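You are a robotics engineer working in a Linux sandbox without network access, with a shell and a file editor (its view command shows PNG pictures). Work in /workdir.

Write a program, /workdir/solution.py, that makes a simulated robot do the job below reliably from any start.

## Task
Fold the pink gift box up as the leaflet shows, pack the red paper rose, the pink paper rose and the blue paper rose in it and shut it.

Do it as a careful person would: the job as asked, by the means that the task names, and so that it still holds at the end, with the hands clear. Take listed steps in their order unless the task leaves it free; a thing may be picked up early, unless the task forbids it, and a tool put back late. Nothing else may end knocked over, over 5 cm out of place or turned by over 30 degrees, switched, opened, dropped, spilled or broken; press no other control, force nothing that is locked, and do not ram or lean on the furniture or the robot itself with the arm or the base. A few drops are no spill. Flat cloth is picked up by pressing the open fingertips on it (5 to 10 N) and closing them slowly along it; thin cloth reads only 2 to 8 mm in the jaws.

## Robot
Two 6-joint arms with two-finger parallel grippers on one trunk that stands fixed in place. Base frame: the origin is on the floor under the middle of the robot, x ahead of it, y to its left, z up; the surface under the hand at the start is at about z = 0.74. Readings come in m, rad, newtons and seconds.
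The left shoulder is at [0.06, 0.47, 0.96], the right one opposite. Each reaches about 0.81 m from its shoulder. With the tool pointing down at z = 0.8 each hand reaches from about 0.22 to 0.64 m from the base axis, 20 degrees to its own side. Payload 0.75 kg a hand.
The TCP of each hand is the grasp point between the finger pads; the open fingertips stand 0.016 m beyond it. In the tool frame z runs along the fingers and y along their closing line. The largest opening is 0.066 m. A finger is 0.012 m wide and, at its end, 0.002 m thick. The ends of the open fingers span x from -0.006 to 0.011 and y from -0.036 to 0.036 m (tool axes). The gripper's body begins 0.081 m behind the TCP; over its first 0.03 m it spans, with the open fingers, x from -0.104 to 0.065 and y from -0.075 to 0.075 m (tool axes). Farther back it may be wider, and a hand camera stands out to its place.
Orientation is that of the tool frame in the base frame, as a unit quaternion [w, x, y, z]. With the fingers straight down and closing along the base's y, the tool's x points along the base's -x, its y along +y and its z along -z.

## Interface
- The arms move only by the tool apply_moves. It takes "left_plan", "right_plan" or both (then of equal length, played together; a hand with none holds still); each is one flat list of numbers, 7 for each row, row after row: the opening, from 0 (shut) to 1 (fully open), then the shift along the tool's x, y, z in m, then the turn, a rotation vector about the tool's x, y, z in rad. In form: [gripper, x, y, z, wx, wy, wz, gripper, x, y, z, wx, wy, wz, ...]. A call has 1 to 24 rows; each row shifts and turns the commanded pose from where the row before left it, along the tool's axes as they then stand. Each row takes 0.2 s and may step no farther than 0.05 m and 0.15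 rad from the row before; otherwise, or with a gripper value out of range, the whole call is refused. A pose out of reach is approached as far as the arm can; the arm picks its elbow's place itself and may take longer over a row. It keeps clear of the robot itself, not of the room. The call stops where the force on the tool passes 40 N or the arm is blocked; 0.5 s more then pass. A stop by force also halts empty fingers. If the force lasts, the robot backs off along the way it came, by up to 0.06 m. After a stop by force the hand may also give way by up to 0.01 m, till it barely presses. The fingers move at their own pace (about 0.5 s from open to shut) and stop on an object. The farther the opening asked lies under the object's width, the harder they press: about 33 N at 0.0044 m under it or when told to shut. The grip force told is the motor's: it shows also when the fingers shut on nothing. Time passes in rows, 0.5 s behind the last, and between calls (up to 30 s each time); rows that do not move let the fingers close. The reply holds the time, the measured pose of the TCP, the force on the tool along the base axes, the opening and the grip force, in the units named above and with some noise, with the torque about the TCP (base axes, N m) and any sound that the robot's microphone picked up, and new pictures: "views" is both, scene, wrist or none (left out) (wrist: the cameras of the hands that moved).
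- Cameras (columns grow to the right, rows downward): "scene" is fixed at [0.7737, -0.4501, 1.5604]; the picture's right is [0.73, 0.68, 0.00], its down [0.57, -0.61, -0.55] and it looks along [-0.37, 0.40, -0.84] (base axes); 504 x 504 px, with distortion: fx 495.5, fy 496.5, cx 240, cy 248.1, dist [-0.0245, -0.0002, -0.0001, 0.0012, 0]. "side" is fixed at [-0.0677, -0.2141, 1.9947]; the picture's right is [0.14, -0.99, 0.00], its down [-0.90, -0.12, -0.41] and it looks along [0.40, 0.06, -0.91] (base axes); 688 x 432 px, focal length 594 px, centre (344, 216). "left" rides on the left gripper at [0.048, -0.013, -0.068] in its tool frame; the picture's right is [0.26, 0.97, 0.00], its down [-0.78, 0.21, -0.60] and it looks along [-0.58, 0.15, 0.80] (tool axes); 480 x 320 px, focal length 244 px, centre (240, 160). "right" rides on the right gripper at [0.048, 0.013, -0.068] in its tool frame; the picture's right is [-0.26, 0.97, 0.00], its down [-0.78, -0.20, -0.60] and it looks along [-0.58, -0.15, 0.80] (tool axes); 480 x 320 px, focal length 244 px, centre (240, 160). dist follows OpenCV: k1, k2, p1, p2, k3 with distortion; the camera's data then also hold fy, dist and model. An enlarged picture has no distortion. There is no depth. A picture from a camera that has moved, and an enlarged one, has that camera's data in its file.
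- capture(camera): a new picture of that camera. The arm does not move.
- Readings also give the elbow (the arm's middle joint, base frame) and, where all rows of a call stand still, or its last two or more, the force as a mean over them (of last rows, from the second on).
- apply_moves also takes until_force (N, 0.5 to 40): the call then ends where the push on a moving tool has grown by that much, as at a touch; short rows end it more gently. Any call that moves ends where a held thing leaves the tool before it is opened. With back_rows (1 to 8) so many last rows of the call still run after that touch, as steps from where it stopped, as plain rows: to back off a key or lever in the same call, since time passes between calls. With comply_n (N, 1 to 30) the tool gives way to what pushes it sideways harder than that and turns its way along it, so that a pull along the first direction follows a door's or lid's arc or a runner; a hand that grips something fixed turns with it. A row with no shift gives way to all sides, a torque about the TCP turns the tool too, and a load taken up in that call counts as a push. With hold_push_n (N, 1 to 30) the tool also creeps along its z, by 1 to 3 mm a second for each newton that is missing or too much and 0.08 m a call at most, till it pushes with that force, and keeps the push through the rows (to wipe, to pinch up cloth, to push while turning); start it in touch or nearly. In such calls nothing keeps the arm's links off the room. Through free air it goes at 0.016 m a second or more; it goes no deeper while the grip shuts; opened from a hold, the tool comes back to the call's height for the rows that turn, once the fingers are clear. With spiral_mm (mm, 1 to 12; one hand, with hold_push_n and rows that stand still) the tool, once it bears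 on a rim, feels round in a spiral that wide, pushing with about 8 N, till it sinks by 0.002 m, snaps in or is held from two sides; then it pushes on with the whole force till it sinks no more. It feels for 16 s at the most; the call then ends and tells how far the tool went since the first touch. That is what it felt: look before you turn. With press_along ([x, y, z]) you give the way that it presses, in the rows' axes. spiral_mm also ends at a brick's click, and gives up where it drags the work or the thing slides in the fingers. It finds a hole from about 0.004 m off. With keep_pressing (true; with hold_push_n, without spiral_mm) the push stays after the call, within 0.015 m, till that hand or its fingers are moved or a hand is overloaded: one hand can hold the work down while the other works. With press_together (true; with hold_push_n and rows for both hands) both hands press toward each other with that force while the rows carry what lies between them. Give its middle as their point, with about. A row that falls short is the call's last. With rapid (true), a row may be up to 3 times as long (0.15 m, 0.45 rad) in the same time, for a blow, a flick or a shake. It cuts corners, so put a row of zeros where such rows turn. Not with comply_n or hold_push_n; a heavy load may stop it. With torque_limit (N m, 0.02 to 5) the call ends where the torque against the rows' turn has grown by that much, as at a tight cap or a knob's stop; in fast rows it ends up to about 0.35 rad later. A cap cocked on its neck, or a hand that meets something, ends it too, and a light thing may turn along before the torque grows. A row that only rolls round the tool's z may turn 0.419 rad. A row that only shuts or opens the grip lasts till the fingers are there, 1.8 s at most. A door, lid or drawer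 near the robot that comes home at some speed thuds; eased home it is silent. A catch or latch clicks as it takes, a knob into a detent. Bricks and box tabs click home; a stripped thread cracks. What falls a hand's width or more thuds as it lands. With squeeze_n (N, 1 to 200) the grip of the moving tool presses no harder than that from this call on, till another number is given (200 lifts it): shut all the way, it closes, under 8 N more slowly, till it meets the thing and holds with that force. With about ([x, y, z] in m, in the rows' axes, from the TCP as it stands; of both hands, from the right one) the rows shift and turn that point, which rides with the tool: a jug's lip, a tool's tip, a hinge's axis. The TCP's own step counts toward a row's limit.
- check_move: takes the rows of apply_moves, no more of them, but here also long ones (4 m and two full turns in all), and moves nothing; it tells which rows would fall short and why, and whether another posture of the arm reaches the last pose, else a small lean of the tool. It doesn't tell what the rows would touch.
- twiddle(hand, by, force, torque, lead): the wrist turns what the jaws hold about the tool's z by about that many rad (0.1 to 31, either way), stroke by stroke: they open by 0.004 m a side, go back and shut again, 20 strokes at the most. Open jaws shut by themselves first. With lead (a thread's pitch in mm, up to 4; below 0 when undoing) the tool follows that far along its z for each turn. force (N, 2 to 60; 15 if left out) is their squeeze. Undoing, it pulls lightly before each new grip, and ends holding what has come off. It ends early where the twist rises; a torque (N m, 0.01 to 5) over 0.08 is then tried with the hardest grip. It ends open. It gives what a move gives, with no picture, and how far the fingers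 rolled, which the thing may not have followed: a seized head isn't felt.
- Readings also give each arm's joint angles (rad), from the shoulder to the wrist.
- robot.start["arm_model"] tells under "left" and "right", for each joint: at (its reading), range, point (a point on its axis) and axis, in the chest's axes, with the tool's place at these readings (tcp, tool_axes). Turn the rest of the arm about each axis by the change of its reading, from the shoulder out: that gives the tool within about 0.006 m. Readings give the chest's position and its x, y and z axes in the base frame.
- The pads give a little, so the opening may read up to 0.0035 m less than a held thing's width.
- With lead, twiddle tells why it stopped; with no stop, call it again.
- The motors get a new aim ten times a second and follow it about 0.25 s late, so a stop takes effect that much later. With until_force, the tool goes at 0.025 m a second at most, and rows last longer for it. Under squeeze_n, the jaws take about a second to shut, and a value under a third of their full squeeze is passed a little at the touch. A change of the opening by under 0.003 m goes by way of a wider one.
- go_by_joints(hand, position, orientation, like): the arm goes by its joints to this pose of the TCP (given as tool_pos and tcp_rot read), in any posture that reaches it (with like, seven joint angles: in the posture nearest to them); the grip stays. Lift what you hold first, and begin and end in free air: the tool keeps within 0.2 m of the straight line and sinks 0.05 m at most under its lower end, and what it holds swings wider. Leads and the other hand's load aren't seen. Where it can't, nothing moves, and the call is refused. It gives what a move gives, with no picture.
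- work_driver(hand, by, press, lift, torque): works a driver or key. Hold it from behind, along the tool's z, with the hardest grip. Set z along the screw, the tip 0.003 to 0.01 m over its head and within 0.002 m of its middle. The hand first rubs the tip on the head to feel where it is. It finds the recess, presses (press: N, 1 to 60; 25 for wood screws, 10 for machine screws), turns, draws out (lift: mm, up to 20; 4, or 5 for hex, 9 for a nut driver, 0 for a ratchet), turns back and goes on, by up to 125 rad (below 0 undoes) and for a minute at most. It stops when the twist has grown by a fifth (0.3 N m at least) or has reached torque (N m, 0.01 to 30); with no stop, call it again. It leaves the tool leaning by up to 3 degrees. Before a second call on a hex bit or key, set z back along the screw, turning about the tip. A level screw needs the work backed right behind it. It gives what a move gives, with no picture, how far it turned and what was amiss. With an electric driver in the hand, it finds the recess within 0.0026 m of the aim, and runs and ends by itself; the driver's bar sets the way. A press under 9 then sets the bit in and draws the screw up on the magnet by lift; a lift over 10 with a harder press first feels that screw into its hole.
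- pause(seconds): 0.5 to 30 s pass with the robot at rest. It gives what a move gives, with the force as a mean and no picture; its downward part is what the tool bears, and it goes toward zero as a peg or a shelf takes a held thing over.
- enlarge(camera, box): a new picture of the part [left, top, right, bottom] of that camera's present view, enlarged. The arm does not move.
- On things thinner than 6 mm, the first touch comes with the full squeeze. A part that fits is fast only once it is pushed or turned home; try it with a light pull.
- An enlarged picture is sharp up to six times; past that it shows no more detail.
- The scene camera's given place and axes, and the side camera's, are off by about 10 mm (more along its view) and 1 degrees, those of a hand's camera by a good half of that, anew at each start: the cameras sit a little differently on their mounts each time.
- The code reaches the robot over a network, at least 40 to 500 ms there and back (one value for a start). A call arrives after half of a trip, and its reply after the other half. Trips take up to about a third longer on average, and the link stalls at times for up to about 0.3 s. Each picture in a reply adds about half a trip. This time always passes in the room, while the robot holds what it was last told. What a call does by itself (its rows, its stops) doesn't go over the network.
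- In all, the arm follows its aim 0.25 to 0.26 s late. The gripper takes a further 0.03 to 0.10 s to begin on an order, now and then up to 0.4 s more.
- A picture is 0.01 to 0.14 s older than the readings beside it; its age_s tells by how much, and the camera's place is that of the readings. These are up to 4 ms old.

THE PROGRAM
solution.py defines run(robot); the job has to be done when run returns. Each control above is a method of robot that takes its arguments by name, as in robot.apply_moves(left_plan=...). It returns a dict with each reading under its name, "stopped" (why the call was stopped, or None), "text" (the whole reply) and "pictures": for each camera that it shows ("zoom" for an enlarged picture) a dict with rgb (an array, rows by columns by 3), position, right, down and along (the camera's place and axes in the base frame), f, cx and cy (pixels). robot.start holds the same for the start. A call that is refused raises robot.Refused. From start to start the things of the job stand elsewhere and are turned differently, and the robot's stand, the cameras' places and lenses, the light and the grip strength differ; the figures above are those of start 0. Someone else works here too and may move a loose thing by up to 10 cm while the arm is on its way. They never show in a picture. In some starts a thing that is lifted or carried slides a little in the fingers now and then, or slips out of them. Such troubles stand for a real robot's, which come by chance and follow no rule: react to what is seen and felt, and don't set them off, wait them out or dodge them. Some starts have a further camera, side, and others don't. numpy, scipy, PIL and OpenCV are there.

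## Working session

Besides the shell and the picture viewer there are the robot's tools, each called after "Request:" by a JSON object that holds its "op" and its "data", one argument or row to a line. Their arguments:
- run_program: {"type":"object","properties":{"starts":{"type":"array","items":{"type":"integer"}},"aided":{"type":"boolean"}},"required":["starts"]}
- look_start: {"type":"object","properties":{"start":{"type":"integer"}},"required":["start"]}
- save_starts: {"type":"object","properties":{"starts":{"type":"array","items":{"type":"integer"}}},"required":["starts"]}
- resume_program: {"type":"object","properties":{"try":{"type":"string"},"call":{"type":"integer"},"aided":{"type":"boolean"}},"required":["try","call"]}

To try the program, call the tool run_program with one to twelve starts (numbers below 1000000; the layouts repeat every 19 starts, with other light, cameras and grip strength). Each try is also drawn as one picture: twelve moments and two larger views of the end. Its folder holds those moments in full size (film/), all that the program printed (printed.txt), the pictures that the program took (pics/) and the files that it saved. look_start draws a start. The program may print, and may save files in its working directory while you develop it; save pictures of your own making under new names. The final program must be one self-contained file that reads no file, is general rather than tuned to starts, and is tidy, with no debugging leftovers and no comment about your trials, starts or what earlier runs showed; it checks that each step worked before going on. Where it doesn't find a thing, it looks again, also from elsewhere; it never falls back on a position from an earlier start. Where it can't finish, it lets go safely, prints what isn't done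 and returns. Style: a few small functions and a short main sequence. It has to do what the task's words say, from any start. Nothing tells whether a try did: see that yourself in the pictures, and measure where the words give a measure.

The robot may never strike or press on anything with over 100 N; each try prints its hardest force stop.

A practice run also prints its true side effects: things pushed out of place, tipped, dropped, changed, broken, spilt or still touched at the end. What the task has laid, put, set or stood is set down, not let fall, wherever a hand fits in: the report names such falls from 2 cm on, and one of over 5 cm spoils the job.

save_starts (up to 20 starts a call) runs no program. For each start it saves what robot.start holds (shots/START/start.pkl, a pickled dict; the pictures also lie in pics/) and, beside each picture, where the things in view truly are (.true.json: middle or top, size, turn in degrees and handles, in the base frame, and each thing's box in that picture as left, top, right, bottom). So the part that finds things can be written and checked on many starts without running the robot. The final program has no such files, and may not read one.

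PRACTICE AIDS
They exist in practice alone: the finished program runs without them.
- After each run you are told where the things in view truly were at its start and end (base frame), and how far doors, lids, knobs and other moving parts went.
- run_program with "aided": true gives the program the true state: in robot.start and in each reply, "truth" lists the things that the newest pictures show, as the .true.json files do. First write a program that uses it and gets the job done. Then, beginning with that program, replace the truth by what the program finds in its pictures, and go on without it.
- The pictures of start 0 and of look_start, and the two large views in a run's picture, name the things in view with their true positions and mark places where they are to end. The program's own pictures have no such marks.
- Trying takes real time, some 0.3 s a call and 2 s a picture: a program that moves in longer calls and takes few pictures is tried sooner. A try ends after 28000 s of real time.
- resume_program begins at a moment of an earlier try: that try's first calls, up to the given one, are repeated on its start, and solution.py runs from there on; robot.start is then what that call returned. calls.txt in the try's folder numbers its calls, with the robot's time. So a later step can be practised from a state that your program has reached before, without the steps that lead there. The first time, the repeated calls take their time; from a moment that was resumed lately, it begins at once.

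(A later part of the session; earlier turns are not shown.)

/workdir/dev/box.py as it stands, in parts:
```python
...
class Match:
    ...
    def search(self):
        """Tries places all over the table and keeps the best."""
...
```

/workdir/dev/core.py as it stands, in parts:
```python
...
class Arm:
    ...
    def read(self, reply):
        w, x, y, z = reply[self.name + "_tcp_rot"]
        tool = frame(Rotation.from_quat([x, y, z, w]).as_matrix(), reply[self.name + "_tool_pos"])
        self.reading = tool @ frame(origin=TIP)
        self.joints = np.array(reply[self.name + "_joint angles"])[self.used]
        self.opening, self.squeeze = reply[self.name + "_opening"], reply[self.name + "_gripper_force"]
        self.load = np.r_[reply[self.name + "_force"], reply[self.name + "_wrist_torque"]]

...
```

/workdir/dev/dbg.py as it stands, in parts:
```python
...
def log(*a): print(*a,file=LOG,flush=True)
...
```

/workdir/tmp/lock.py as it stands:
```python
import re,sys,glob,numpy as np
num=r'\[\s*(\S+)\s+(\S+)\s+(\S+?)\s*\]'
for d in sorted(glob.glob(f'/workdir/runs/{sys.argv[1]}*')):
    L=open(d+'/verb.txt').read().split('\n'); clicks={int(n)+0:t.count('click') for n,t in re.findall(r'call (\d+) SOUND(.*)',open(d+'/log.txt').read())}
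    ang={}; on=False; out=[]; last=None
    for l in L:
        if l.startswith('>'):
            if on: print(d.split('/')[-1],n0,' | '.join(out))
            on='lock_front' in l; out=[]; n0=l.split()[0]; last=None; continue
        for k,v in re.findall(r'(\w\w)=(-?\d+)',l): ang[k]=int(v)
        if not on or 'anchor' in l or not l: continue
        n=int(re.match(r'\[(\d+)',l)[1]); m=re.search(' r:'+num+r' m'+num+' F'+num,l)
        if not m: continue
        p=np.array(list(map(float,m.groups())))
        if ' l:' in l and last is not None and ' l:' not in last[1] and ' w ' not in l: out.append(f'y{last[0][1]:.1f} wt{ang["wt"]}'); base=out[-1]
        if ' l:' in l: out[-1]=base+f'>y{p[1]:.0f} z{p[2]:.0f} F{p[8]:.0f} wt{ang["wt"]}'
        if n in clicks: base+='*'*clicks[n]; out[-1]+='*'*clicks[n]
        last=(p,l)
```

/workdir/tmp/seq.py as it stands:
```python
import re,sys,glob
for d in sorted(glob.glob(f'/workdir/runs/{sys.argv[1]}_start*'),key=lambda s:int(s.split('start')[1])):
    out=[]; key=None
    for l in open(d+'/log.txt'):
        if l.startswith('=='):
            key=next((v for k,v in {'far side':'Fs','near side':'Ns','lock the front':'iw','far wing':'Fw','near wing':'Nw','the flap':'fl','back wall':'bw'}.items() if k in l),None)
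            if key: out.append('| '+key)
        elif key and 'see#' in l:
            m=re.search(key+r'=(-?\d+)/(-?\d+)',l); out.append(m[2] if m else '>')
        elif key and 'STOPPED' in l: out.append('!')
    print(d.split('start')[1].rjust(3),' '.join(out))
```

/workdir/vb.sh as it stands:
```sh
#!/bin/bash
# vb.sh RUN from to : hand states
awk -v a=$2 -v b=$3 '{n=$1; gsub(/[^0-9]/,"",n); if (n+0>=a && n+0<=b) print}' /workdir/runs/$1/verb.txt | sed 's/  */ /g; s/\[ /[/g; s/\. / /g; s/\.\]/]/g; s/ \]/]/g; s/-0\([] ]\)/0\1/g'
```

```bash
cd /workdir && ./vb.sh 077_start35 1074 1130 | cut -c1-230; echo; for r in 077_start36 077_start20; do n=$(grep "shut the lid" runs/$r/log.txt | sed 's/== \[\([0-9]*\).*/\1/'); echo $r; ./vb.sh $r $((n+6)) $((n+40)) | cut -c1-200; done
```

```text
[1074] l:[44.4 74.1 195] m[-1 1 -2] F[5 -5 -1] op0.0,17N | [306 -52 2]
[1075] l:[43.9 76 73.2] m[-1 3 1] F[1 -1 1] op0.0,16N | [306 -52 2]
[1076] l:[43.7 73.4 52.4] m[-1 0 -1] F[-3 4 2] op0.0,16N | [306 -52 2]
[1077] l:[44.8 71.2 45.5] m[0 -2 -2] F[-2 6 17] op0.0,17N | fw=91 [306 -52 1]
>[1081] push_lid [60]
[1082] r:[-1.6 -228.8 257.1] m[-2 0 3] F[5 0 1] op0.2,16N | [306 -53 1]
[1083] r:[-1 -228.4 94.6] m[-1 0 -1] F[2 0 2] op0.2,17N | [306 -53 1]
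[1084] r:[0.4 26.4 101.8] m[0 -4 -8] F[-3 -6 2] op0.2,16N | lid=61 [306 -53 1]
>[1084] tuck_flap []
[1085] l:[47.8 119.2 68.6] m[0 -4 2] F[3 -3 -4] op0.0,16N | fw=89 [306 -52 1]
[1086] l:[0.4 60.6 136.4] m[0 -1 -1] F[-2 3 1] op31.1,0N | [306 -51 1]
[1087] l:[1.4 55.5 104.2] m[1 -1 1] F[1 -2 3] op30.8,0N | lid=64 fl=66 [307 -51 1]
[1088] r:[1.6 -94.4 95.3] m[2 0 -2] F[4 3 -3] op0.2,16N | FB=90 NB=90 bw=91 [307 -51 1]
[1089] r:[0.4 -92.9 33.6] m[0 -2 -3] F[1 1 2] op0.2,17N | [307 -51 1]
[1090] l:[1.2 56.1 103] m[1 0 0] F[0 0 3] op30.8,0N r:[-1.2 -80.6 36.9] m[-1 -1 0] F[-3 -2 2] op0.2,17N | [307 -51 1]
[1091] l:[1.3 53.5 96.3] m[1 1 0] F[-2 4 3] op31.4,0N r:[-0.8 -80.3 36.7] m[-1 -1 0] F[-2 -3 3] op0.2,16N | lid=66 fl=78 [307 -52 1]
[1092] l:[1.4 48.1 87.7] m[1 2 -2] F[-3 6 2] op31.5,1N r:[-0.8 -80.2 36.6] m[-1 -1 0] F[-3 -5 2] op0.2,16N | lid=68 fl=101 [307 -52 1]
[1093] l:[2.5 50.2 82] m[2 0 0] F[1 1 2] op24.0,0N r:[-0.5 -80.4 36.7] m[0 -1 0] F[-3 -4 2] op0.2,16N | lid=70 fl=104 [308 -52 1]
[1094] l:[2.2 53.3 70.1] m[2 1 0] F[1 1 2] op24.7,0N r:[-0.2 -80.4 36.6] m[0 -1 0] F[0 -3 3] op0.2,17N | lid=75 fl=102 [308 -52 1]
[1095] l:[2.7 55.2 57.9] m[3 1 0] F[0 1 1] op27.5,1N r:[-0.1 -80.3 36.6] m[0 -1 0] F[-1 -2 3] op0.2,16N | lid=79 fl=97 [308 -52 1]
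[1096] l:[3.1 55.9 57.3] m[0 0 0] F[0 2 1] op21.9,1N r:[0.7 -81.3 36.3] m[0 0 0] F[-2 -2 0] op0.2,16N | bw=90 lid=81 [308 -52 1]
[1097] l:[1.5 50.7 64.6] m[7 1 6] F[3 0 -3] op24.9,1N r:[1.3 -79 37.5] m[2 -3 -1] F[-1 -6 1] op0.2,16N | bw=86 fl=117 [307 -48 2]
[1098] l:[-0.7 53.3 61.6] m[7 0 9] F[1 3 2] op24.3,1N r:[1.2 -77.3 38] m[3 -1 0] F[3 0 1] op0.2,17N | lid=83 fl=114 [306 -47 3]
[1099] l:[1.3 63.2 70] m[1 -2 10] F[-3 4 0] op24.2,1N r:[-3.6 -78.9 37.2] m[-4 0 0] F[2 2 -4] op0.2,16N | bw=87 lid=81 fl=68 [306 -47 2]
[1100] l:[2.5 64.8 53.6] m[2 -1 10] F[-2 4 5] op23.7,0N | lid=88 fl=36 [306 -47 2]
[1101] w l:[2.3 64.8 53.2] m[2 -1 9] F[0 2 4] op23.7,0N | fl=35 [306 -47 2]
[1102] l:[0.9 64.2 101.5] m[1 -2 6] F[0 -2 -3] op23.9,0N | FB=89 bw=84 lid=72 fl=54 [305 -44 2]
[1103] r:[1.1 -103.6 46.6] m[1 6 10] F[3 3 -3] op0.2,17N | [305 -44 2]
[1104] r:[-0.9 -105.4 123.5] m[-1 4 7] F[0 0 -4] op0.2,17N | [305 -44 2]
[1107] anchor right
[1111] anchor left
>[1115] hold [38, 46]
[1116] l:[45.3 73.9 246] m[0 1 -1] F[5 -5 0] op0.1,17N | NB=88 lid=52 fl=55 [305 -43 2]
[1117] l:[41.1 77.3 72.7] m[-4 4 1] F[1 -1 2] op0.1,16N | FB=88 [305 -43 2]
[1118] l:[43.4 72.8 53.3] m[-2 0 0] F[-3 3 2] op0.1,16N | [305 -43 2]
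[1119] l:[45.5 69.9 47.2] m[1 -3 0] F[-1 4 14] op0.1,16N | fw=91 bw=51 [306 -44 2]
>[1123] push_lid [60]
[1124] r:[1.4 -101.8 249.2] m[1 0 -5] F[-4 -2 0] op0.1,17N | [306 -44 2]
[1125] r:[-0.3 -103.3 147.3] m[0 -2 3] F[1 0 2] op0.1,17N | [306 -44 2]
[1127] l:[74.1 87.5 48.1] m[-5 -4 0] F[4 1 12] op0.1,16N | Fs=92 FB=89 wt=80 iw=99 lid=63 [313 -11 -13]
[1127] r:[11.9 -4.4 119.5] m[1 -2 0] F[5 4 -3] op0.1,0N | [313 -11 -13]

077_start36
>[1317] push_lid [60]
[1318] r:[-0.4 -227 257] m[0 0 2] F[4 1 1] op0.0,24N | [303 -56 -1]
[1319] r:[-2.6 -227.2 96.2] m[-3 -1 -1] F[2 0 3] op0.0,24N | [303 -56 -1]
[1320] r:[2.2 25.6 103.1] m[2 -5 -6] F[-3 -4 2] op0.0,25N | lid=60 [303 -56 -1]
>[1320] tuck_flap []
[1321] l:[47.4 119.5 65.4] m[-2 -3 -2] F[3 -4 -3] op0.0,24N | [303 -55 -1]
[1322] l:[-2.6 63.2 137.2] m[-3 1 -2] F[-2 3 1] op31.0,0N | [303 -54 -1]
[1323] l:[2.1 55.5 106.8] m[2 -2 2] F[0 -1 3] op31.0,0N | lid=62 fl=66 [303 -54 -1]
[1324] r:[2.4 -95.3 95.2] m[2 -1 -2] F[3 3 -3] op0.0,24N | FB=90 NB=90 bw=91 [303 -54 -1]
[1325] r:[-0.4 -91.9 35.6] m[0 -1 -1] F[2 0 2] op0.0,24N | [303 -54 -1]
[1326] l:[2.3 56.5 105] m[2 -1 0] F[0 0 2] op31.0,0N r:[0.1 -82.2 35.9] m[0 -3 -1] F[-3 -3 2] op0.0,24N | [303 -54 -1]
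[1327] l:[1.1 57.7 104.8] m[3 -1 0] F[5 -5 -2] op31.0,0N r:[0.1 -79.3 36.6] m[0 -3 -1] F[-4 -3 2] op0.0,24N | [303 -54 0]
[1328] l:[1.5 53.2 97.2] m[4 0 1] F[-4 5 2] op30.7,0N r:[0.4 -79.2 36.6] m[0 -3 -1] F[-3 -4 2] op0.0,24N | lid=63 fl=83 [303 -54 -1]
[1329] l:[1.5 48.6 88.7] m[4 1 0] F[-2 5 2] op31.3,1N r:[0.6 -79.1 36.6] m[1 -3 -1] F[-2 -5 3] op0.0,24N | lid=66 fl=100 [304 -54 -1]
[1330] l:[2.1 49.5 85.1] m[4 -2 3] F[0 1 2] op22.8,3N r:[0.7 -79.2 36.6] m[1 -3 -1] F[-2 -3 2] op0.0,24N | lid=67 fl=108 [304 -54 -1]
[1331] l:[1.8 52 81.1] m[6 0 2] F[1 1 2] op24.5,2N r:[1.9 -78.9 36.8] m[3 -3 -2] F[4 0 -3] op0.0,24N | lid=69 fl=102 [304 -53 0]
[1332] l:[1 55 69.2] m[5 1 2] F[2 0 4] op24.5,2N r:[1.8 -79.1 36.7] m[3 -3 -2] F[2 0 0] op0.0,24N | lid=75 fl=99 [303 -54 0]
[1333] l:[0.5 54.2 66.9] m[6 3 -1] F[-2 6 4] op24.5,3N r:[0.1 -80.3 36.7] m[3 -4 -2] F[4 0 0] op0.0,24N | bw=89 lid=77 [303 -54 0]
[1334] l:[0.3 53.1 68.4] m[6 4 -3] F[1 3 -3] op23.9,1N r:[0 -80.1 36.9] m[3 -5 -2] F[1 -1 0] op0.0,24N | fl=102 [303 -54 0]
[1335] l:[0.9 53 59.2] m[7 3 0] F[1 1 4] op24.4,2N r:[0.1 -80 37] m[3 -5 -2] F[2 -1 -1] op0.0,24N | lid=81 fl=105 [303 -53 0]
[1336] l:[-0.9 64.4 60.1] m[-1 -1 0] F[-2 5 2] op24.0,0N r:[-0.9 -81.8 35.2] m[-1 -3 -2] F[0 0 2] op0.0,24N | bw=86 lid=86 fl=90 [302 -48 1]
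[1337] l:[0.9 65.2 45.1] m[1 -1 1] F[-3 7 8] op24.0,0N | lid=92 fl=87 [303 -48 0]
[1338] w l:[1 64.9 45.1] m[1 -1 1] F[-2 4 7] op23.8,1N | [303 -48 0]
[1339] l:[0.6 64.7 90.9] m[1 -2 -5] F[0 0 -4] op23.9,0N | [303 -48 0]
[1340] r:[-0.9 -109.9 36.4] m[-1 -1 -1] F[5 3 -4] op0.0,24N | [303 -48 0]
[1341] r:[-0.1 -111.5 115.2] m[0 -2 -2] F[0 0 -4] op0.0,24N | [303 -48 0]
077_start20
>[1105] push_lid [60]
[1106] r:[-0.2 -228.5 298.8] m[0 1 -2] F[0 -1 2] op0.0,23N | fw=91 [301 -49 0]
[1107] r:[0.5 -230.8 95.6] m[1 -2 1] F[2 0 2] op0.0,23N | [301 -49 0]
[1108] r:[-1.6 28.6 102.9] m[-2 -2 -6] F[-2 -5 2] op0.0,22N | lid=60 [301 -49 0]
>[1108] tuck_flap []
[1109] l:[45.8 120.1 68.1] m[2 -1 1] F[3 -4 -4] op0.0,24N | fw=89 [301 -47 0]
[1110] l:[-0.6 60.4 139.4] m[-1 -3 -1] F[-3 4 1] op31.1,0N | [301 -46 0]
[1111] l:[2.1 60 107.6] m[2 2 2] F[1 -1 2] op31.1,0N | lid=63 [301 -47 0]
[1112] r:[-2.6 -94.3 99.2] m[-3 0 2] F[4 2 -3] op0.0,22N | FB=90 NB=90 bw=91 fl=59 [301 -47 0]
[1113] r:[-3.6 -93.6 36.6] m[-4 -2 0] F[0 0 1] op0.0,23N | [301 -47 0]
[1114] l:[2.3 60.5 105.7] m[2 3 0] F[-1 0 3] op31.1,0N r:[-2 -79.3 33.1] m[-2 0 -4] F[-3 -2 2] op0.0,23N | [301 -47 0]
[1115] l:[1.2 58.5 105.2] m[4 3 0] F[-2 4 2] op31.1,0N r:[0.3 -78.6 37.3] m[-2 1 -4] F[-1 0 -4] op0.0,22N | fl=61 [301 -49 1]
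[1116] l:[1.2 54.5 96.8] m[4 5 0] F[-2 6 2] op31.2,1N r:[1.2 -78.3 38.9] m[-1 1 -2] F[1 0 -3] op0.0,23N | lid=65 fl=81 [301 -48 1]
[1117] l:[2.2 50.5 89.5] m[5 7 1] F[-2 7 2] op31.3,1N r:[2.5 -78.9 39.1] m[0 0 -2] F[2 -1 0] op0.0,22N | lid=67 fl=95 [301 -49 0]
[1118] l:[2.5 45.9 88.9] m[7 6 0] F[-1 8 3] op31.3,1N r:[3.4 -80.8 38.1] m[4 -1 -1] F[1 -1 1] op0.0,23N | bw=88 lid=69 fl=102 [302 -49 0]
[1119] l:[1.3 45 89.8] m[8 5 1] F[4 -2 -2] op31.3,1N r:[1.7 -80.9 36.9] m[6 -3 -1] F[1 -3 2] op0.0,23N | fl=104 [301 -49 0]
[1120] l:[-0.3 49.6 82.4] m[7 6 1] F[0 3 3] op23.8,0N r:[0 -80.3 36.4] m[4 -3 -1] F[0 -3 2] op0.0,23N | lid=72 [299 -48 0]
[1121] l:[-0.2 50.8 70.2] m[7 5 0] F[0 3 3] op24.3,2N r:[-0.2 -80.4 36.3] m[4 -3 -1] F[1 -3 2] op0.0,22N | lid=77 fl=106 [299 -48 0]
[1122] l:[-0.5 52.5 58.4] m[7 5 1] F[0 4 4] op24.4,2N r:[-0.3 -80.5 36.1] m[4 -3 -2] F[0 -3 2] op0.0,22N | lid=83 [299 -48 0]
[1123] l:[-1 67 60.9] m[-1 2 1] F[-3 5 1] op23.8,1N r:[-1.4 -78.2 34.6] m[-1 1 -2] F[-3 -3 2] op0.0,23N | bw=86 lid=86 fl=90 [299 -45 0]
[1124] l:[0.9 70 43.3] m[1 4 0] F[-2 5 2] op23.8,1N | bw=87 lid=93 fl=86 [300 -44 -1]
[1125] w l:[1 69.8 43] m[1 4 -1] F[-2 5 2] op23.9,0N | [300 -44 -1]
[1126] l:[1.5 68.9 94.5] m[1 3 -1] F[1 -1 -4] op23.9,0N | [300 -44 -1]
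[1127] r:[1 -105.1 35.9] m[1 4 -1] F[4 3 -5] op0.0,23N | [300 -44 -1]
[1128] r:[1.7 -105.6 115.1] m[2 4 -2] F[0 -1 -4] op0.0,23N | [300 -44 -1]
```

```bash
cd /workdir && for d in runs/07[567]_start*; do echo "$(basename $d): $(sed -n '/shut the lid/,$p' $d/log.txt | grep 'see#\|STOPPED' | sed 's/.*err//; s/stopped in row//' | cut -c1-70 | head -3 | tr '\n' '|') $(grep 'shut the lid' $d/log.txt | grep -o 'wt=[0-9]*\|Fs=[0-9]*\|Ns=[0-9]*\|fl=[0-9]*\|.w=1*[09][0-9]' | tr '\n' ' ')"; done | cut -c1-260
```

```text
075_start0:  [3.6 1.2 0.3] bw=41/40 lid=-1/-0| [5.6 1.3 0.4] bw=84/87 lid=94/95 fl=63/85| Fs=89 Ns=92 wt=82 iw=97 Fw=96 Nw=97 fl=61 
075_start1:  [3.3 1.1 0.1] bw=43/41 lid=-2/0| [3.5 0.  0.1] bw=83/87 lid=97/93 fl=67/87| Fs=89 Ns=90 wt=86 iw=93 Fw=98 Nw=101 fl=65 
075_start10:  [6.5 3.  1. ] bw=42/43 lid=1/0| [ 8.2  0.6 -0. ] bw=85/87 lid=95/93 fl=63/87| Fs=89 Ns=91 wt=89 iw=90 Fw=98 Nw=98 fl=62 
075_start13:  
075_start17:  [ 1.9 -0.6  0.4] bw=41/43 lid=2/-0| [5.8 1.9 0.8] bw=84/87 lid=97/94 fl=65/86| Fs=91 Ns=92 wt=92 Fw=100 Nw=101 fl=62 
075_start2:  [-5.6  2.1  0.9] bw=40/42 lid=1/-0| [-1.5  1.  -0.2] bw=85/87 lid=93/94 fl=64/86| Fs=89 Ns=92 wt=91 Fw=95 Nw=94 fl=63 
075_start4:  
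075_start5:  [8.  0.1 1.1] bw=39/42 lid=4/0| [7.4 1.9 0.4] bw=84/87 lid=96/93 fl=62/86| Fs=90 Ns=91 wt=92 Fw=97 Nw=98 fl=61 
075_start6:  [2.9 7.  1.3] bw=39/42 lid=2/-0| [1.5 4.9 1. ] bw=86/87 lid=91/94 fl=60/86| Fs=88 Ns=91 wt=80 iw=99 Fw=100 Nw=101 fl=58 
075_start9:  [7.5 1.1 0.5] bw=38/42 lid=5/0| [4.4 1.4 0.6] bw=87/87 lid=91/94 fl=63/86| Fs=89 Ns=91 wt=81 iw=98 Fw=98 Nw=102 fl=62 
076_start11:  [-3.1  2.7  0.2] bw=40/43 lid=3/-0| [-3.6  1.5  0.5] bw=88/87 lid=90/93 fl=64/87| Fs=89 Ns=91 wt=82 iw=97 Fw=97 Nw=102 fl=64 
076_start12:  [0.9 4.2 0.5] bw=40/41 lid=2/-0| [ 1.7 -0.3  0. ] bw=85/87 lid=93/94 fl=61/86| Fs=90 Ns=89 fw=90 wt=78 iw=101 Fw=96 Nw=97 fl=59 
076_start14:  [ 5.3 -0.7 -0.2] bw=42/42 lid=0/0| [5.3 2.3 0.2] bw=85/87 lid=93/93 fl=62/86| Fs=89 Ns=91 wt=88 iw=91 Fw=97 Nw=96 fl=61 
076_start15:  [ 1.6  1.6 -0.1] bw=41/43 lid=2/0| [ 1.4  0.3 -0.4] bw=85/87 lid=96/94 fl=63/86| Fs=90 Ns=91 fw=90 wt=78 iw=101 Fw=98 Nw=100 fl=62 
076_start16:  
076_start17:  [4.  2.8 0.4] bw=44/43 lid=-2/-0| [5.6 2.3 0.5] bw=83/87 lid=96/94 fl=67/86| Fs=90 Ns=92 wt=92 Fw=100 Nw=102 fl=63 
076_start18:  [3.9 3.1 0.4] bw=39/39 lid=-0/0| [ 0.1 -0.7  0. ] bw=88/87 lid=89/93 fl=63/86| Fs=89 Ns=91 wt=91 Fw=96 Nw=96 fl=62 
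076_start23:  [3.8 5.8 1.1] bw=41/42 lid=-0/-0| [7.  2.3 0. ] bw=55/50 lid=42/47| [6.3 1.2 1.1] bw=51/50 lid=47/47| Fs=88 Ns=89 wt=79 iw=99 Fw=99 Nw=98 fl=61 
076_start3:  [ 9.8 -3.  -0.3] bw=42/43 lid=1/0| [ 9.8 -2.9 -1. ] bw=86/87 lid=94/93 fl=65/86| Fs=89 Ns=91 wt=82 iw=97 Fw=100 Nw=101 fl=64 
076_start32:  [-5.8  2.   0.3] bw=42/42 lid=0/-0| [-6.5  1.4 -0.4] bw=84/87 lid=94/94 fl=63/86| Fs=88 Ns=91 wt=79 iw=100 Fw=95 Nw=100 fl=62 
076_start7:  [4.9 2.6 0.5] bw=43/42 lid=-3/-0| [6.4 2.5 0.2] bw=86/87 lid=94/94 fl=67/86| Fs=89 Ns=90 wt=79 iw=100 Fw=101 Nw=96 fl=63 
076_start8:  [1.  5.3 0.5] bw=40/42 lid=1/0| [0.4 2.2 0.1] bw=84/87 lid=94/93 fl=64/87| Fs=89 Ns=91 wt=89 iw=90 Fw=96 Nw=96 fl=60 
077_start19:  [-1.8  2.6  0.5] bw=45/41 lid=-5/-0 Fw=113/100| [ 2.5  2.  -0.4] bw=86/87 lid=93/94 Fw=113/99 fl=67/86| Fs=90 Ns=90 wt=91 Fw=100 Nw=101 fl=64 
077_start20:  [ 1.4 -0.4  0.2] bw=44/42 lid=-3/0| [ 0.8 -0.4  0.7] bw=85/87 lid=95/93 fl=60/86| Fs=89 Ns=91 wt=80 iw=99 Fw=97 Nw=99 fl=58 
077_start21:  [-5.3  2.6  0.5] bw=43/43 lid=-0/0| [-4.8 -2.5  0.7] bw=89/87 lid=90/92 fl=66/87| Fs=89 Ns=91 fw=90 wt=78 iw=101 Fw=98 Nw=101 fl=65 
077_start24:  [4.4 3.9 1.1] bw=42/42 lid=-1/-0| [ 2.8 -0.1  0.3] bw=88/87 lid=90/93 fl=64/87| Fs=89 Ns=90 wt=81 iw=98 Fw=100 Nw=101 fl=63 
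077_start25:  [3.5 4.3 1.6] bw=41/43 lid=3/-0| [2.2 4.1 0.9] bw=87/87 lid=91/94 fl=60/85| Fs=89 Ns=92 fw=90 wt=78 iw=101 Fw=100 Nw=101 fl=60 
077_start28:  [8.2 0.9 0.8] bw=39/43 lid=4/0| [ 5.1 -1.   0.5] bw=89/87 lid=90/93 fl=64/86| Fs=89 Ns=91 wt=92 Fw=98 Nw=101 fl=62 
077_start31:  [1.6 2.7 1.3] bw=38/43 lid=6/-0| [-4.5  0.9  0.9] bw=88/87 lid=90/93 fl=63/86| Fs=89 Ns=90 wt=79 iw=100 Fw=99 Nw=101 fl=62 
077_start35:  [-3.3  2.9  0.5] bw=43/43 lid=-1/0| [-1.2  1.2 -0.5] bw=55/84 lid=47/52 fl=68/55| [-5.  -1.4  0.6] bw=54/51 lid=50/52 fl=68/55| Fs=89 Ns=92 wt=80 iw=99 Fw=100 Nw=100 fl=64 
077_start36:  [0.2 3.  1.2] bw=41/43 lid=2/0| [2.9 1.7 0.9] bw=83/87 lid=94/92 fl=62/87| Fs=88 Ns=90 fw=90 wt=78 iw=101 Fw=100 Nw=100 fl=62 
077_start42:  [6.6 5.  1. ] bw=38/43 lid=6/-0| [7.3 1.6 0.2] bw=84/87 lid=97/93 fl=58/87| Fs=88 Ns=92 fw=90 wt=78 iw=101 Fw=100 Nw=100 fl=58 
```

```bash
cd /workdir && ls runs/077_start35; sed -n 1094,1099p runs/077_start35/calls.txt | cut -c1-400; cat runs/077_start35/texts.txt | cut -c1-420 | head; n=$(grep "shut the lid" runs/076_start23/log.txt | sed 's/== \[\([0-9]*\).*/\1/'); ./vb.sh 076_start23 $((n+8)) $((n+85)) | cut -c1-190
```

```text
calls.txt
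film
film.png
log.txt
looks.pkl
pics
printed.txt
snaps.pkl
solution.py
texts.txt
verb.txt
1094 2135.6 s apply_moves
1095 2137.2 s apply_moves
1096 2138.0 s apply_moves
1097 2139.4 s apply_moves
1098 2140.3 s apply_moves
1099 2142.6 s apply_moves
6 taken
274 stops so far: 1, the hardest at 40 N
>[1349] push_lid [60]
[1350] r:[1.4 -231.4 257.5] m[1 -1 3] F[4 0 0] op0.1,26N | FF=91 fw=90 [301 -56 -1]
[1351] r:[-1.3 -229.8 90.1] m[-1 1 -2] F[1 0 3] op0.1,25N | [301 -56 -1]
[1352] r:[1.4 26 103.8] m[1 -4 -5] F[-2 -5 2] op0.1,26N | lid=60 [301 -56 -1]
>[1352] tuck_flap []
[1353] l:[45.2 119.1 65.3] m[2 0 -2] F[4 -4 -4] op0.0,26N | FF=90 fw=89 [300 -55 -1]
[1354] l:[-0.5 62.3 138.1] m[-1 0 -1] F[-3 4 1] op31.0,0N | [300 -53 -1]
[1355] l:[1.6 56.5 105.5] m[2 -1 1] F[1 0 3] op31.0,0N | lid=63 fl=63 [301 -53 -1]
[1356] r:[-0.9 -95.4 95.2] m[-1 -1 -2] F[3 3 -3] op0.1,26N | FB=90 NB=90 bw=91 [301 -53 -1]
[1357] r:[-2.1 -95.8 33.9] m[-2 -5 -3] F[0 -1 2] op0.1,26N | [301 -53 -1]
[1358] l:[1.7 57.4 104.4] m[2 0 0] F[1 1 2] op31.0,0N r:[3.1 -79 36.7] m[3 0 0] F[-4 -3 4] op0.1,26N | fl=66 [301 -52 -1]
[1359] l:[1.4 57.6 104] m[3 0 -1] F[3 -2 -1] op31.0,0N r:[-0.7 -78.6 37.8] m[2 1 0] F[4 2 -4] op0.1,26N | fl=68 [301 -52 -1]
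[1360] l:[1.7 53.9 96.9] m[3 1 0] F[-3 5 3] op31.1,0N r:[-0.8 -78.4 37.9] m[2 1 1] F[4 2 -4] op0.1,26N | fl=84 [301 -52 -1]
[1361] l:[2.1 48.4 89] m[4 2 0] F[-2 7 3] op31.2,0N r:[-0.9 -78.6 37.9] m[2 1 1] F[4 1 0] op0.1,26N | lid=66 fl=101 [301 -52 -1]
[1362] l:[2.5 51.6 83.2] m[0 0 0] F[0 1 0] op22.7,3N r:[-1.2 -78.6 38] m[0 0 0] F[2 0 0] op0.1,26N | lid=69 fl=104 [301 -52 -1]
[1363] l:[2.7 49.6 84.5] m[7 1 3] F[-1 3 2] op24.7,2N r:[0.1 -80.3 38.3] m[2 0 2] F[0 -2 0] op0.1,26N | bw=89 fl=102 [302 -53 -1]
[1364] l:[3.3 48.5 84.8] m[0 0 0] F[-1 2 0] op24.8,1N r:[2.5 -79.4 38.9] m[0 0 0] F[0 -2 0] op0.1,26N | fl=107 [303 -52 0]
[1365] l:[0 49.2 82.6] m[10 -1 6] F[3 0 0] op24.7,1N r:[2.2 -78.3 38.5] m[7 0 5] F[1 -3 3] op0.1,26N | fl=110 [301 -51 1]
[1366] l:[-0.7 49.6 74.6] m[10 -3 10] F[1 3 3] op24.4,2N r:[2 -78.4 38.3] m[7 0 5] F[0 -3 2] op0.1,26N | lid=73 fl=112 [301 -51 1]
[1367] l:[-1.1 50.8 71.5] m[9 -4 12] F[0 1 4] op24.4,2N r:[-0.4 -78.4 37.2] m[6 1 5] F[1 -3 2] op0.1,26N | lid=74 [300 -51 1]
[1368] l:[-1.5 52.9 58.8] m[8 -4 11] F[1 1 2] op24.3,2N r:[-0.6 -78.4 36.9] m[6 1 5] F[1 -2 2] op0.1,26N | lid=80 fl=109 [300 -52 1]
[1369] l:[1.8 56.7 73.8] m[2 -8 14] F[-2 4 3] op23.9,0N r:[3.8 -75.5 44] m[4 4 7] F[0 1 -4] op0.1,26N | bw=86 fl=87 [303 -48 0]
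[1370] l:[3.6 53.1 73.8] m[4 -13 30] F[-6 12 22] op23.1,0N | [303 -48 0]
[1371] w l:[3.9 52.7 73.8] m[4 -14 30] F[-4 9 22] op23.5,0N | Fw=98 [303 -49 0]
[1372] l:[1.2 60.2 103.8] m[1 -6 8] F[0 0 -4] op24.0,0N | FB=89 NB=89 bw=84 lid=69 Nw=97 fl=65 [301 -35 0]
[1373] r:[2.3 -102.9 45.1] m[2 6 8] F[3 3 -3] op0.1,25N | [301 -35 0]
[1374] r:[2.2 -104.3 122.7] m[2 5 6] F[0 0 -4] op0.1,26N | [301 -35 0]
[1377] anchor right
[1381] anchor left
>[1385] hold [38, 46]
[1386] l:[44.6 74.8 254.7] m[0 2 1] F[5 -5 2] op0.3,26N | NB=88 bw=50 lid=47 [300 -27 0]
[1387] l:[41.2 75.2 72.7] m[-4 2 1] F[1 0 2] op0.3,26N | FB=88 [300 -27 0]
[1388] l:[44.1 73.9 51.9] m[-1 1 -1] F[-3 3 2] op0.3,26N | [300 -27 0]
[1389] l:[46.1 71.5 47.6] m[1 -1 1] F[-1 3 13] op0.3,26N | [300 -27 0]
>[1393] push_lid [60]
[1394] r:[1.3 -117.8 250.6] m[1 -2 -3] F[0 1 2] op0.1,26N | [300 -28 -1]
[1395] r:[-1.3 -117.5 145.8] m[-1 -1 1] F[1 0 2] op0.1,26N | [300 -28 -1]
[1396] r:[0.6 36.8 89.2] m[1 -2 -4] F[-4 -5 3] op0.1,26N | lid=70 [300 -28 -1]
>[1396] tuck_flap []
[1397] l:[48.7 123.3 70.1] m[3 -1 3] F[4 -3 -3] op0.3,26N | [300 -27 -1]
[1398] l:[0.5 59.8 138.7] m[1 -3 0] F[-3 3 0] op30.9,0N | [300 -27 -1]
[1399] l:[2 57.5 106.2] m[2 0 2] F[1 -1 3] op30.9,0N | [300 -27 -1]
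[1400] r:[-0.1 -93.3 98] m[0 1 1] F[3 3 -4] op0.1,26N | FB=89 NB=89 bw=84 [300 -22 0]
[1401] r:[-1.5 -91.7 37.4] m[-2 0 0] F[0 0 2] op0.1,26N | [300 -22 0]
[1402] l:[2 57.8 104.2] m[2 0 0] F[0 0 2] op30.9,0N r:[0.3 -80.4 36.1] m[0 -1 -1] F[-3 -3 2] op0.1,25N | [300 -22 0]
[1403] l:[2.1 55.1 97.4] m[2 2 1] F[-2 5 3] op30.9,1N r:[0.3 -79.9 36.1] m[0 -1 -1] F[-2 -3 3] op0.1,25N | lid=72 fl=73 [300 -25 0]
[1404] l:[2.1 52.9 96.2] m[4 3 0] F[-3 5 1] op30.9,0N r:[0.8 -80.3 36.1] m[1 -2 -2] F[-2 -3 0] op0.1,26N | fl=79 [300 -25 0]
[1405] l:[2.1 48.3 87.3] m[4 4 -1] F[-1 6 3] op30.9,0N r:[1.2 -80.2 36.2] m[1 -2 -2] F[-1 -3 0] op0.1,26N | lid=74 fl=97 [301 -25 0]
[1406] l:[2 46.8 90] m[6 5 0] F[0 1 -3] op31.0,1N r:[1.9 -80.5 36] m[3 -3 -3] F[2 0 -3] op0.1,26N | lid=73 [301 -26 1]
[1407] l:[0.5 50.2 83.4] m[5 4 0] F[0 0 1] op22.4,2N r:[1.6 -79.9 36.8] m[3 -2 -2] F[2 0 -4] op0.1,26N | bw=85 lid=74 fl=103 [300 -25 1]
[1408] l:[1.8 52.1 72.3] m[6 4 1] F[1 3 3] op24.2,2N r:[1.8 -80 37.1] m[3 -2 -2] F[0 -1 -1] op0.1,26N | lid=79 fl=101 [301 -26 1]
[1409] l:[1.4 53.8 59.8] m[6 4 1] F[1 2 3] op24.2,2N r:[1.9 -80 37.3] m[3 -2 -1] F[2 -1 0] op0.1,26N | bw=86 lid=84 [301 -26 1]
[1410] l:[-0.9 66.3 62] m[-1 1 2] F[-4 5 1] op23.6,1N r:[1.7 -78.9 37.4] m[2 0 0] F[-1 0 1] op0.1,26N | lid=86 fl=90 [301 -24 1]
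[1411] l:[-0.5 68.6 43.9] m[-1 2 0] F[-3 6 3] op23.5,1N | FB=90 bw=88 lid=93 fl=87 [301 -24 1]
[1412] w l:[-0.4 68.5 43.8] m[0 2 0] F[-2 5 4] op23.6,0N | [301 -24 1]
[1413] l:[0.6 68 93.4] m[1 2 -3] F[0 0 -3] op23.5,0N | [301 -24 1]
[1414] r:[-0.1 -108.3 37.5] m[0 1 1] F[3 3 -4] op0.1,25N | [301 -24 1]
[1415] r:[1 -107.3 118.4] m[1 2 1] F[0 1 -4] op0.1,26N | [301 -24 1]
```

```bash
cd /workdir && cat > tmp/stops.py <<'P'
import re,glob,numpy as np,collections
res=collections.defaultdict(list)
for d in sorted(glob.glob('/workdir/runs/07[567]_start*')):
    L=open(d+'/verb.txt').read().split('\n'); force={int(n) for n in re.findall(r'call (\d+) STOPPED',open(d+'/log.txt').read())}
    secs=[];cur=None
    for l in L:
        if l.startswith('>'): cur=[l.split()[1],[]]; secs.append(cur)
        elif cur and ' m[' in l: cur[1].append(l)
    for name,ls in secs:
        if not ls: continue
        ns=sum(1 for l in ls if ' w ' not in l and all(re.match(r'-?0 -?0 -?0$',m) for m in re.findall(r' m\[([^\]]*)\]',l)))
        nf=sum(1 for l in ls if ' w ' not in l and int(re.match(r'\[(\d+)',l)[1]) in force)
        m=np.array(list(map(float,re.findall(r' m\[([^\]]*)\]',ls[-1])[0].split())))
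        res[name,min(ns-nf,3) if ns>=nf else 0,min(nf,1)].append(m)
for k in sorted(res):
    a=np.array(res[k]); print(k,len(a),a.mean(0).round(1),a.std(0).round(1), a[:,2] if len(a)<12 else '')
P
python3 tmp/stops.py; grep -rhoa "[^\"']*left the tool[^\"']*" runs/0[3-6]*/printed.txt runs/0[3-6]*/log.txt 2>/dev/null | sed 's/[0-9.]\+/N/g' | sort | uniq -c | sort -rn | head -3 | cut -c1-600
```

```text
('carry_rose', 0, 0) 151 [-0.  -0.  -6.2] [1.5 1.3 3.1] 
('carry_rose', 0, 1) 1 [ 2.  3. -3.] [0. 0. 0.] [-3.]
('drag', 0, 0) 375 [-0.2  0.2 -1.1] [1.7 1.5 2.3] 
('drag', 0, 1) 74 [2.6 1.5 2.9] [2.7 2.1 3. ] 
('fold_ear', 0, 0) 120 [ 0.   0.1 -4.6] [1.3 1.6 1.9] 
('fold_pass', 0, 0) 621 [ 0.7  0.  -0.8] [1.8 2.  2.5] 
('fold_pass', 0, 1) 119 [3.3 2.2 6. ] [1.9 2.6 3.6] 
('hold', 0, 0) 175 [ 0.7 -0.   1.3] [1.1 1.9 1.1] 
('lift_lid', 0, 0) 30 [ 1.9 -0.7 -2.2] [1.2 1.  1.3] 
('lock_front', 0, 0) 52 [ 0.7  2.1 -5.1] [1.7 1.6 4.7] 
('push_lid', 0, 0) 63 [ 1.3 -3.3 -6.1] [1.4 1.3 1.9] 
('raise_front', 0, 0) 30 [ 2.  -0.8 -5.4] [1.7 1.3 2.3] 
('release_front', 0, 0) 25 [-0.4  2.2 -7.2] [2.  1.6 2. ] 
('roll_front', 0, 0) 66 [ 1.4 -4.1  6.5] [1.7 2.1 4.4] 
('tuck_flap', 0, 0) 30 [0.5 1.5 0.6] [1.8 1.8 3.4] 
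      6    call N STOPPED stopped in row N (right hand): the held thing left the tool; the commanded pose is now the measured one
      4    call N STOPPED stopped in row N (left hand): the held thing left the tool; the commanded pose is now the measured one
```

```bash
cd /workdir && sed -i "s/all(re.match(r'-?0 -?0 -?0\$',m) for/all(not any(map(float,m.split())) for/" tmp/stops.py && python3 tmp/stops.py
```

```text
('carry_rose', 0, 0) 131 [-0.  -0.1 -6.6] [1.5 1.3 3. ] 
('carry_rose', 0, 1) 1 [ 2.  3. -3.] [0. 0. 0.] [-3.]
('carry_rose', 1, 0) 18 [ 0.1 -0.1 -3.9] [1.1 1.4 2.9] 
('carry_rose', 2, 0) 2 [ 0.  1. -6.] [1. 1. 3.] [-9. -3.]
('drag', 0, 0) 339 [-0.1  0.2 -1.2] [1.7 1.5 2.3] 
('drag', 0, 1) 72 [2.6 1.5 2.9] [2.8 2.1 3. ] 
('drag', 1, 0) 35 [-1.1 -0.3 -0.7] [2.  1.6 1.8] 
('drag', 1, 1) 2 [2.5 3.  4.5] [2.5 1.  1.5] [3. 6.]
('drag', 2, 0) 1 [-4. -2. -1.] [0. 0. 0.] [-1.]
('fold_ear', 0, 0) 106 [ 0.   0.1 -4.7] [1.3 1.7 1.9] 
('fold_ear', 1, 0) 14 [ 0.4 -0.4 -3.8] [1.  1.2 1.5] 
('fold_pass', 0, 0) 498 [ 0.6  0.1 -1.2] [1.7 1.8 1.9] 
('fold_pass', 0, 1) 98 [3.3 2.1 6. ] [2.  2.6 3.6] 
('fold_pass', 1, 0) 105 [ 1.  -0.3  0.6] [1.8 2.4 3.5] 
('fold_pass', 1, 1) 17 [3.1 2.6 5.6] [2.1 2.5 4. ] 
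('fold_pass', 2, 0) 16 [ 1.4 -0.1  0.8] [2.5 2.9 4. ] 
('fold_pass', 2, 1) 3 [3.3 2.7 8. ] [0.5 1.7 1.4] [6. 9. 9.]
('fold_pass', 3, 0) 2 [ 2.  -2.   2.5] [1.  3.  3.5] [ 6. -1.]
('fold_pass', 3, 1) 1 [2. 7. 5.] [0. 0. 0.] [5.]
('hold', 0, 0) 159 [0.7 0.  1.3] [1.2 2.  1.1] 
('hold', 1, 0) 16 [ 0.4 -0.3  1.1] [0.9 1.4 1.2] 
('lift_lid', 0, 0) 27 [ 2.  -0.7 -2.1] [1.3 1.  1.3] 
('lift_lid', 1, 0) 3 [ 1.3 -1.  -2.7] [0.5 0.8 0.9] [-2. -4. -2.]
('lock_front', 0, 0) 40 [ 0.7  2.1 -5.8] [1.7 1.5 4.2] 
('lock_front', 1, 0) 8 [ 0.6  2.9 -3. ] [1.7 1.5 5. ] [-4. -8. -8. -7. -7.  3.  3.  4.]
('lock_front', 2, 0) 3 [ 1.7  2.  -1. ] [0.9 0.8 6.4] [-10.   4.   3.]
('lock_front', 3, 0) 1 [-2. -2. -5.] [0. 0. 0.] [-5.]
('push_lid', 0, 0) 61 [ 1.3 -3.3 -6.2] [1.4 1.3 1.7] 
('push_lid', 1, 0) 2 [ 1.  -2.  -3.5] [1.  1.  3.5] [-7. -0.]
('raise_front', 0, 0) 26 [ 1.7 -0.5 -6.1] [1.4 1.2 1.5] 
('raise_front', 1, 0) 1 [ 4. -4. -1.] [0. 0. 0.] [-1.]
('raise_front', 2, 0) 3 [ 4.7 -2.  -1. ] [1.7 0.8 1.6] [-1.  1. -3.]
('release_front', 0, 0) 25 [-0.4  2.2 -7.2] [2.  1.6 2. ] 
('roll_front', 0, 0) 62 [ 1.4 -4.1  6.6] [1.7 2.1 4.4] 
('roll_front', 1, 0) 4 [ 0.8 -3.5  5.2] [1.9 1.5 4.3] [10. -0.  9.  2.]
('tuck_flap', 0, 0) 23 [ 0.1  0.8 -1. ] [1.8 1.3 1.2] 
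('tuck_flap', 1, 0) 5 [1.8 3.4 5.6] [1.5 1.4 3.3] [ 7. -1.  7.  7.  8.]
('tuck_flap', 2, 0) 2 [1.  4.5 6.5] [1.  0.5 0.5] [6. 7.]
```

```bash
cd /workdir && cat > tmp/stops.py <<'P'
import re,glob,numpy as np,collections,sys
res=collections.defaultdict(list)
for d in sorted(glob.glob(f'/workdir/runs/{sys.argv[1]}_start*')):
    L=open(d+'/verb.txt').read().split('\n'); force={int(n) for n in re.findall(r'call (\d+) STOPPED',open(d+'/log.txt').read())}
    secs=[];cur=None
    for l in L:
        if l.startswith('>'): cur=[l.split()[1],[],0]; secs.append(cur)
        elif cur and ' m[' in l: cur[1].append(l); cur[2]=0
        elif cur and 'anchor' in l: cur[2]+=1
    for name,ls,an in secs:
        if not ls or name not in 'fold_pass drag tuck_flap raise_front fold_ear'.split(): continue
        zs=[i for i,l in enumerate(ls) if ' w ' not in l and all(not any(map(float,m.split())) for m in re.findall(r' m\[([^\]]*)\]',l))]
        fs=[i for i,l in enumerate(ls) if ' w ' not in l and int(re.match(r'\[(\d+)',l)[1]) in force]
        m=np.array(list(map(float,re.findall(r' m\[([^\]]*)\]',ls[-1])[0].split())))
        hand=re.search(r' (.):\[',ls[-1])[1]
        res[name,hand,'force' if fs else 'left' if an and zs else 'anchored' if an else 'none'].append(m)
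for k in sorted(res):
    a=np.array(res[k]); print(k,len(a),a.mean(0).round(1),a.std(0).round(1), a[:,2].astype(int) if len(a)<40 else '')
P
python3 tmp/stops.py '07[567]'
```

```text
('drag', 'l', 'none') 2 [ -1.    1.  -17.5] [0.  0.  0.5] [-17 -18]
('drag', 'r', 'force') 74 [2.6 1.5 2.9] [2.7 2.1 3. ] 
('drag', 'r', 'none') 373 [-0.2  0.2 -1. ] [1.7 1.5 1.9] 
('fold_ear', 'l', 'none') 60 [ 0.2  1.  -5.9] [1.3 1.2 1.5] 
('fold_ear', 'r', 'none') 60 [-0.1 -0.8 -3.3] [1.2 1.5 1.3] 
('fold_pass', 'l', 'anchored') 1 [ 9.  0. 23.] [0. 0. 0.] [23]
('fold_pass', 'l', 'force') 5 [ 4.2 -4.2  6.6] [1.9 1.8 2.2] [6 9 9 6 3]
('fold_pass', 'l', 'left') 23 [ 3.1 -4.2  6.2] [1.5 1.8 1.6] [6 6 7 9 7 7 7 5 6 5 6 5 3 4 8 5 5 5 7 4 8 9 8]
('fold_pass', 'l', 'none') 91 [ 1.5 -0.3 -2.4] [1.5 1.2 1.3] 
('fold_pass', 'r', 'force') 114 [3.2 2.5 6. ] [1.9 2.3 3.6] 
('fold_pass', 'r', 'left') 14 [1.8 1.1 3.1] [2.6 1.8 4.2] [ 6  5  4  8 -1  2 -9  1  4  6  8  3  5  2]
('fold_pass', 'r', 'none') 492 [ 0.4  0.2 -1. ] [1.6 1.9 1.5] 
('raise_front', 'l', 'left') 4 [ 4.5 -2.5 -1. ] [1.5 1.1 1.4] [-1  1 -3 -1]
('raise_front', 'l', 'none') 26 [ 1.7 -0.5 -6.1] [1.4 1.2 1.5] [-6 -7 -8 -5 -7 -8 -6 -8 -6 -5 -5 -5 -6 -6 -7 -5 -8 -5 -8 -7 -7 -6 -7 -6
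 -2 -3]
('tuck_flap', 'r', 'left') 6 [1.5 4.2 7. ] [1.5 0.7 0.6] [7 6 7 7 7 8]
('tuck_flap', 'r', 'none') 24 [ 0.2  0.8 -1. ] [1.8 1.3 1.2] [-1  0 -1 -1 -1 -3  0  0 -2  1 -1 -1  1  1 -3 -2 -1 -3 -2 -1 -1 -1  1 -2]
```

```bash
cd /workdir && python3 tmp/lock.py 077 | cut -c1-330; python3 tmp/seq.py 077 | cut -c1-250
```

```text
077_start19 >[683] y72.9 wt59>y71 z43 F31 wt95**
077_start20 >[669] y74.0 wt60>y74 z47 F28 wt82**
077_start21 >[768] y70.8 wt60>y74 z47 F31 wt64 | y69.8 wt64>y70 z46 F32 wt71 | y66.7 wt71>y59 z31 F2 wt71 | y71.3 wt71>y74 z46 F32 wt72 | y69.1 wt72>y69 z45 F32 wt72 | y66.5 wt72>y62 z35 F2 wt72 | y72.7 wt71>y73 z47 F32 wt72
077_start21 >[898] y74.2 wt62>y75 z46 F31 wt72 | y68.1 wt72>y61 z33 F2 wt72 | y73.0 wt72>y73 z46 F28 wt75 | y70.0 wt77**>y72 z43 F21 wt80
077_start24 >[722] y72.1 wt59>y72 z44 F30 wt83**
077_start25 >[746] y70.7 wt61>y72 z46 F30 wt63 | y68.1 wt63>y69 z43 F29 wt70 | y68.2 wt70**>y66 z42 F18 wt80
077_start28 >[769] y70.8 wt60>y72 z46 F32 wt63 | y68.7 wt63>y68 z44 F8 wt64 | y65.7 wt64>y64 z34 F2 wt64 | y69.9 wt64>y69 z41 F24 wt95**
077_start31 >[747] y71.0 wt60>y72 z46 F30 wt72**
077_start35 >[659] y71.2 wt60>y70 z46 F8 wt71 | y68.0 wt70**>y70 z42 F17 wt83
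077_start36 >[791] y70.5 wt59>y62 z32 F1 wt60 | y74.1 wt62**>y75 z45 F19 wt80
077_start42 >[803] y71.4 wt60>y69 z43 F8 wt80
 19 | Fs 0 21 34 80 88 | Ns 0 > > 23 45 85 96 | iw -0 6 10 > 14 14 14 14 47 78 86 | Fw 1 > > 27 > > 57 > ! > 100 | Nw 1 32 98 > 102 | fl 1 24 > 34 66 | bw > > 28 42
 20 | Fs 0 13 27 > 47 84 ! 89 | Ns 0 ! 23 42 86 97 | iw 0 5 10 > 16 16 16 16 45 74 99 | Fw 0 > > 9 33 > > 98 | Nw 1 19 55 ! 100 | fl 1 4 24 > 58 | bw > > 27 43
 21 | Fs 1 13 > 32 60 89 | Ns 0 > 23 31 61 ! > 96 | iw 0 4 10 11 12 > 15 15 15 ! 47 76 76 76 100 | Fw 0 > 26 57 > > 98 | Nw 1 20 93 101 | fl 1 25 > 65 | bw > > 28 44
 24 | Fs 0 22 ! 36 41 > 87 ! 87 ! 87 | Ns 1 23 32 ! 52 > 87 96 | iw -0 8 > 14 14 15 15 > 15 42 72 97 | Fw 1 > > 20 59 > > 100 | Nw 1 26 89 > ! 101 | fl 1 25 > 63 | bw > > 27 43
 25 | Fs 1 12 ! 29 67 > 88 | Ns 1 > 11 24 44 83 96 | iw 0 7 > 10 11 12 12 > 13 13 > 13 41 72 72 100 | Fw 1 ! > > 27 54 100 | Nw 1 21 92 102 | fl 1 16 > 46 60 | bw > > 28 44
 28 | Fs 0 20 32 80 88 | Ns 1 > 11 25 ! 27 > ! 27 29 > ! 31 ! 58 > ! 96 | iw 0 4 10 > 17 17 > 17 43 73 73 86 | Fw 0 > 13 34 34 ! 34 > 58 > 98 | Nw 1 27 > ! 25 ! > 91 > 102 | fl 1 27 63 | bw > > 27 44
 31 | Fs 1 21 ! 40 71 85 > 88 | Ns 1 ! 23 43 78 > 96 | iw 0 ! 4 9 ! 13 > 16 16 16 42 73 73 99 | Fw 0 > 13 ! 34 60 99 | Nw 1 > 31 > 92 101 | fl 1 20 > 33 62 | bw ! > > > 27 44
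 35 | Fs 1 ! 12 35 82 89 | Ns 0 24 44 84 96 | iw -0 3 7 13 13 ! > 13 38 72 72 98 | Fw 1 > 30 58 > ! > 100 | Nw 1 29 32 > 85 100 | fl 1 ! 26 > 67 | bw > > 28 44
 36 | Fs 0 11 32 55 67 ! > 82 83 > 84 84 | Ns 1 > ! 12 32 80 88 > 97 | iw -0 3 ! 8 > 14 14 14 42 100 | Fw 1 > > 14 > ! > 29 58 > > 72 100 | Nw 1 > > ! 28 89 101 | fl 1 31 > 11 38 62 | bw > > 29 44
 42 | Fs 0 > 19 39 81 86 > ! 86 | Ns 0 23 45 ! 85 96 | iw 0 4 10 > 16 18 18 > 18 45 71 71 101 | Fw 0 > 20 55 61 > > 100 | Nw 1 ! 20 54 100 | fl 1 30 58 | bw > > 27 44
```

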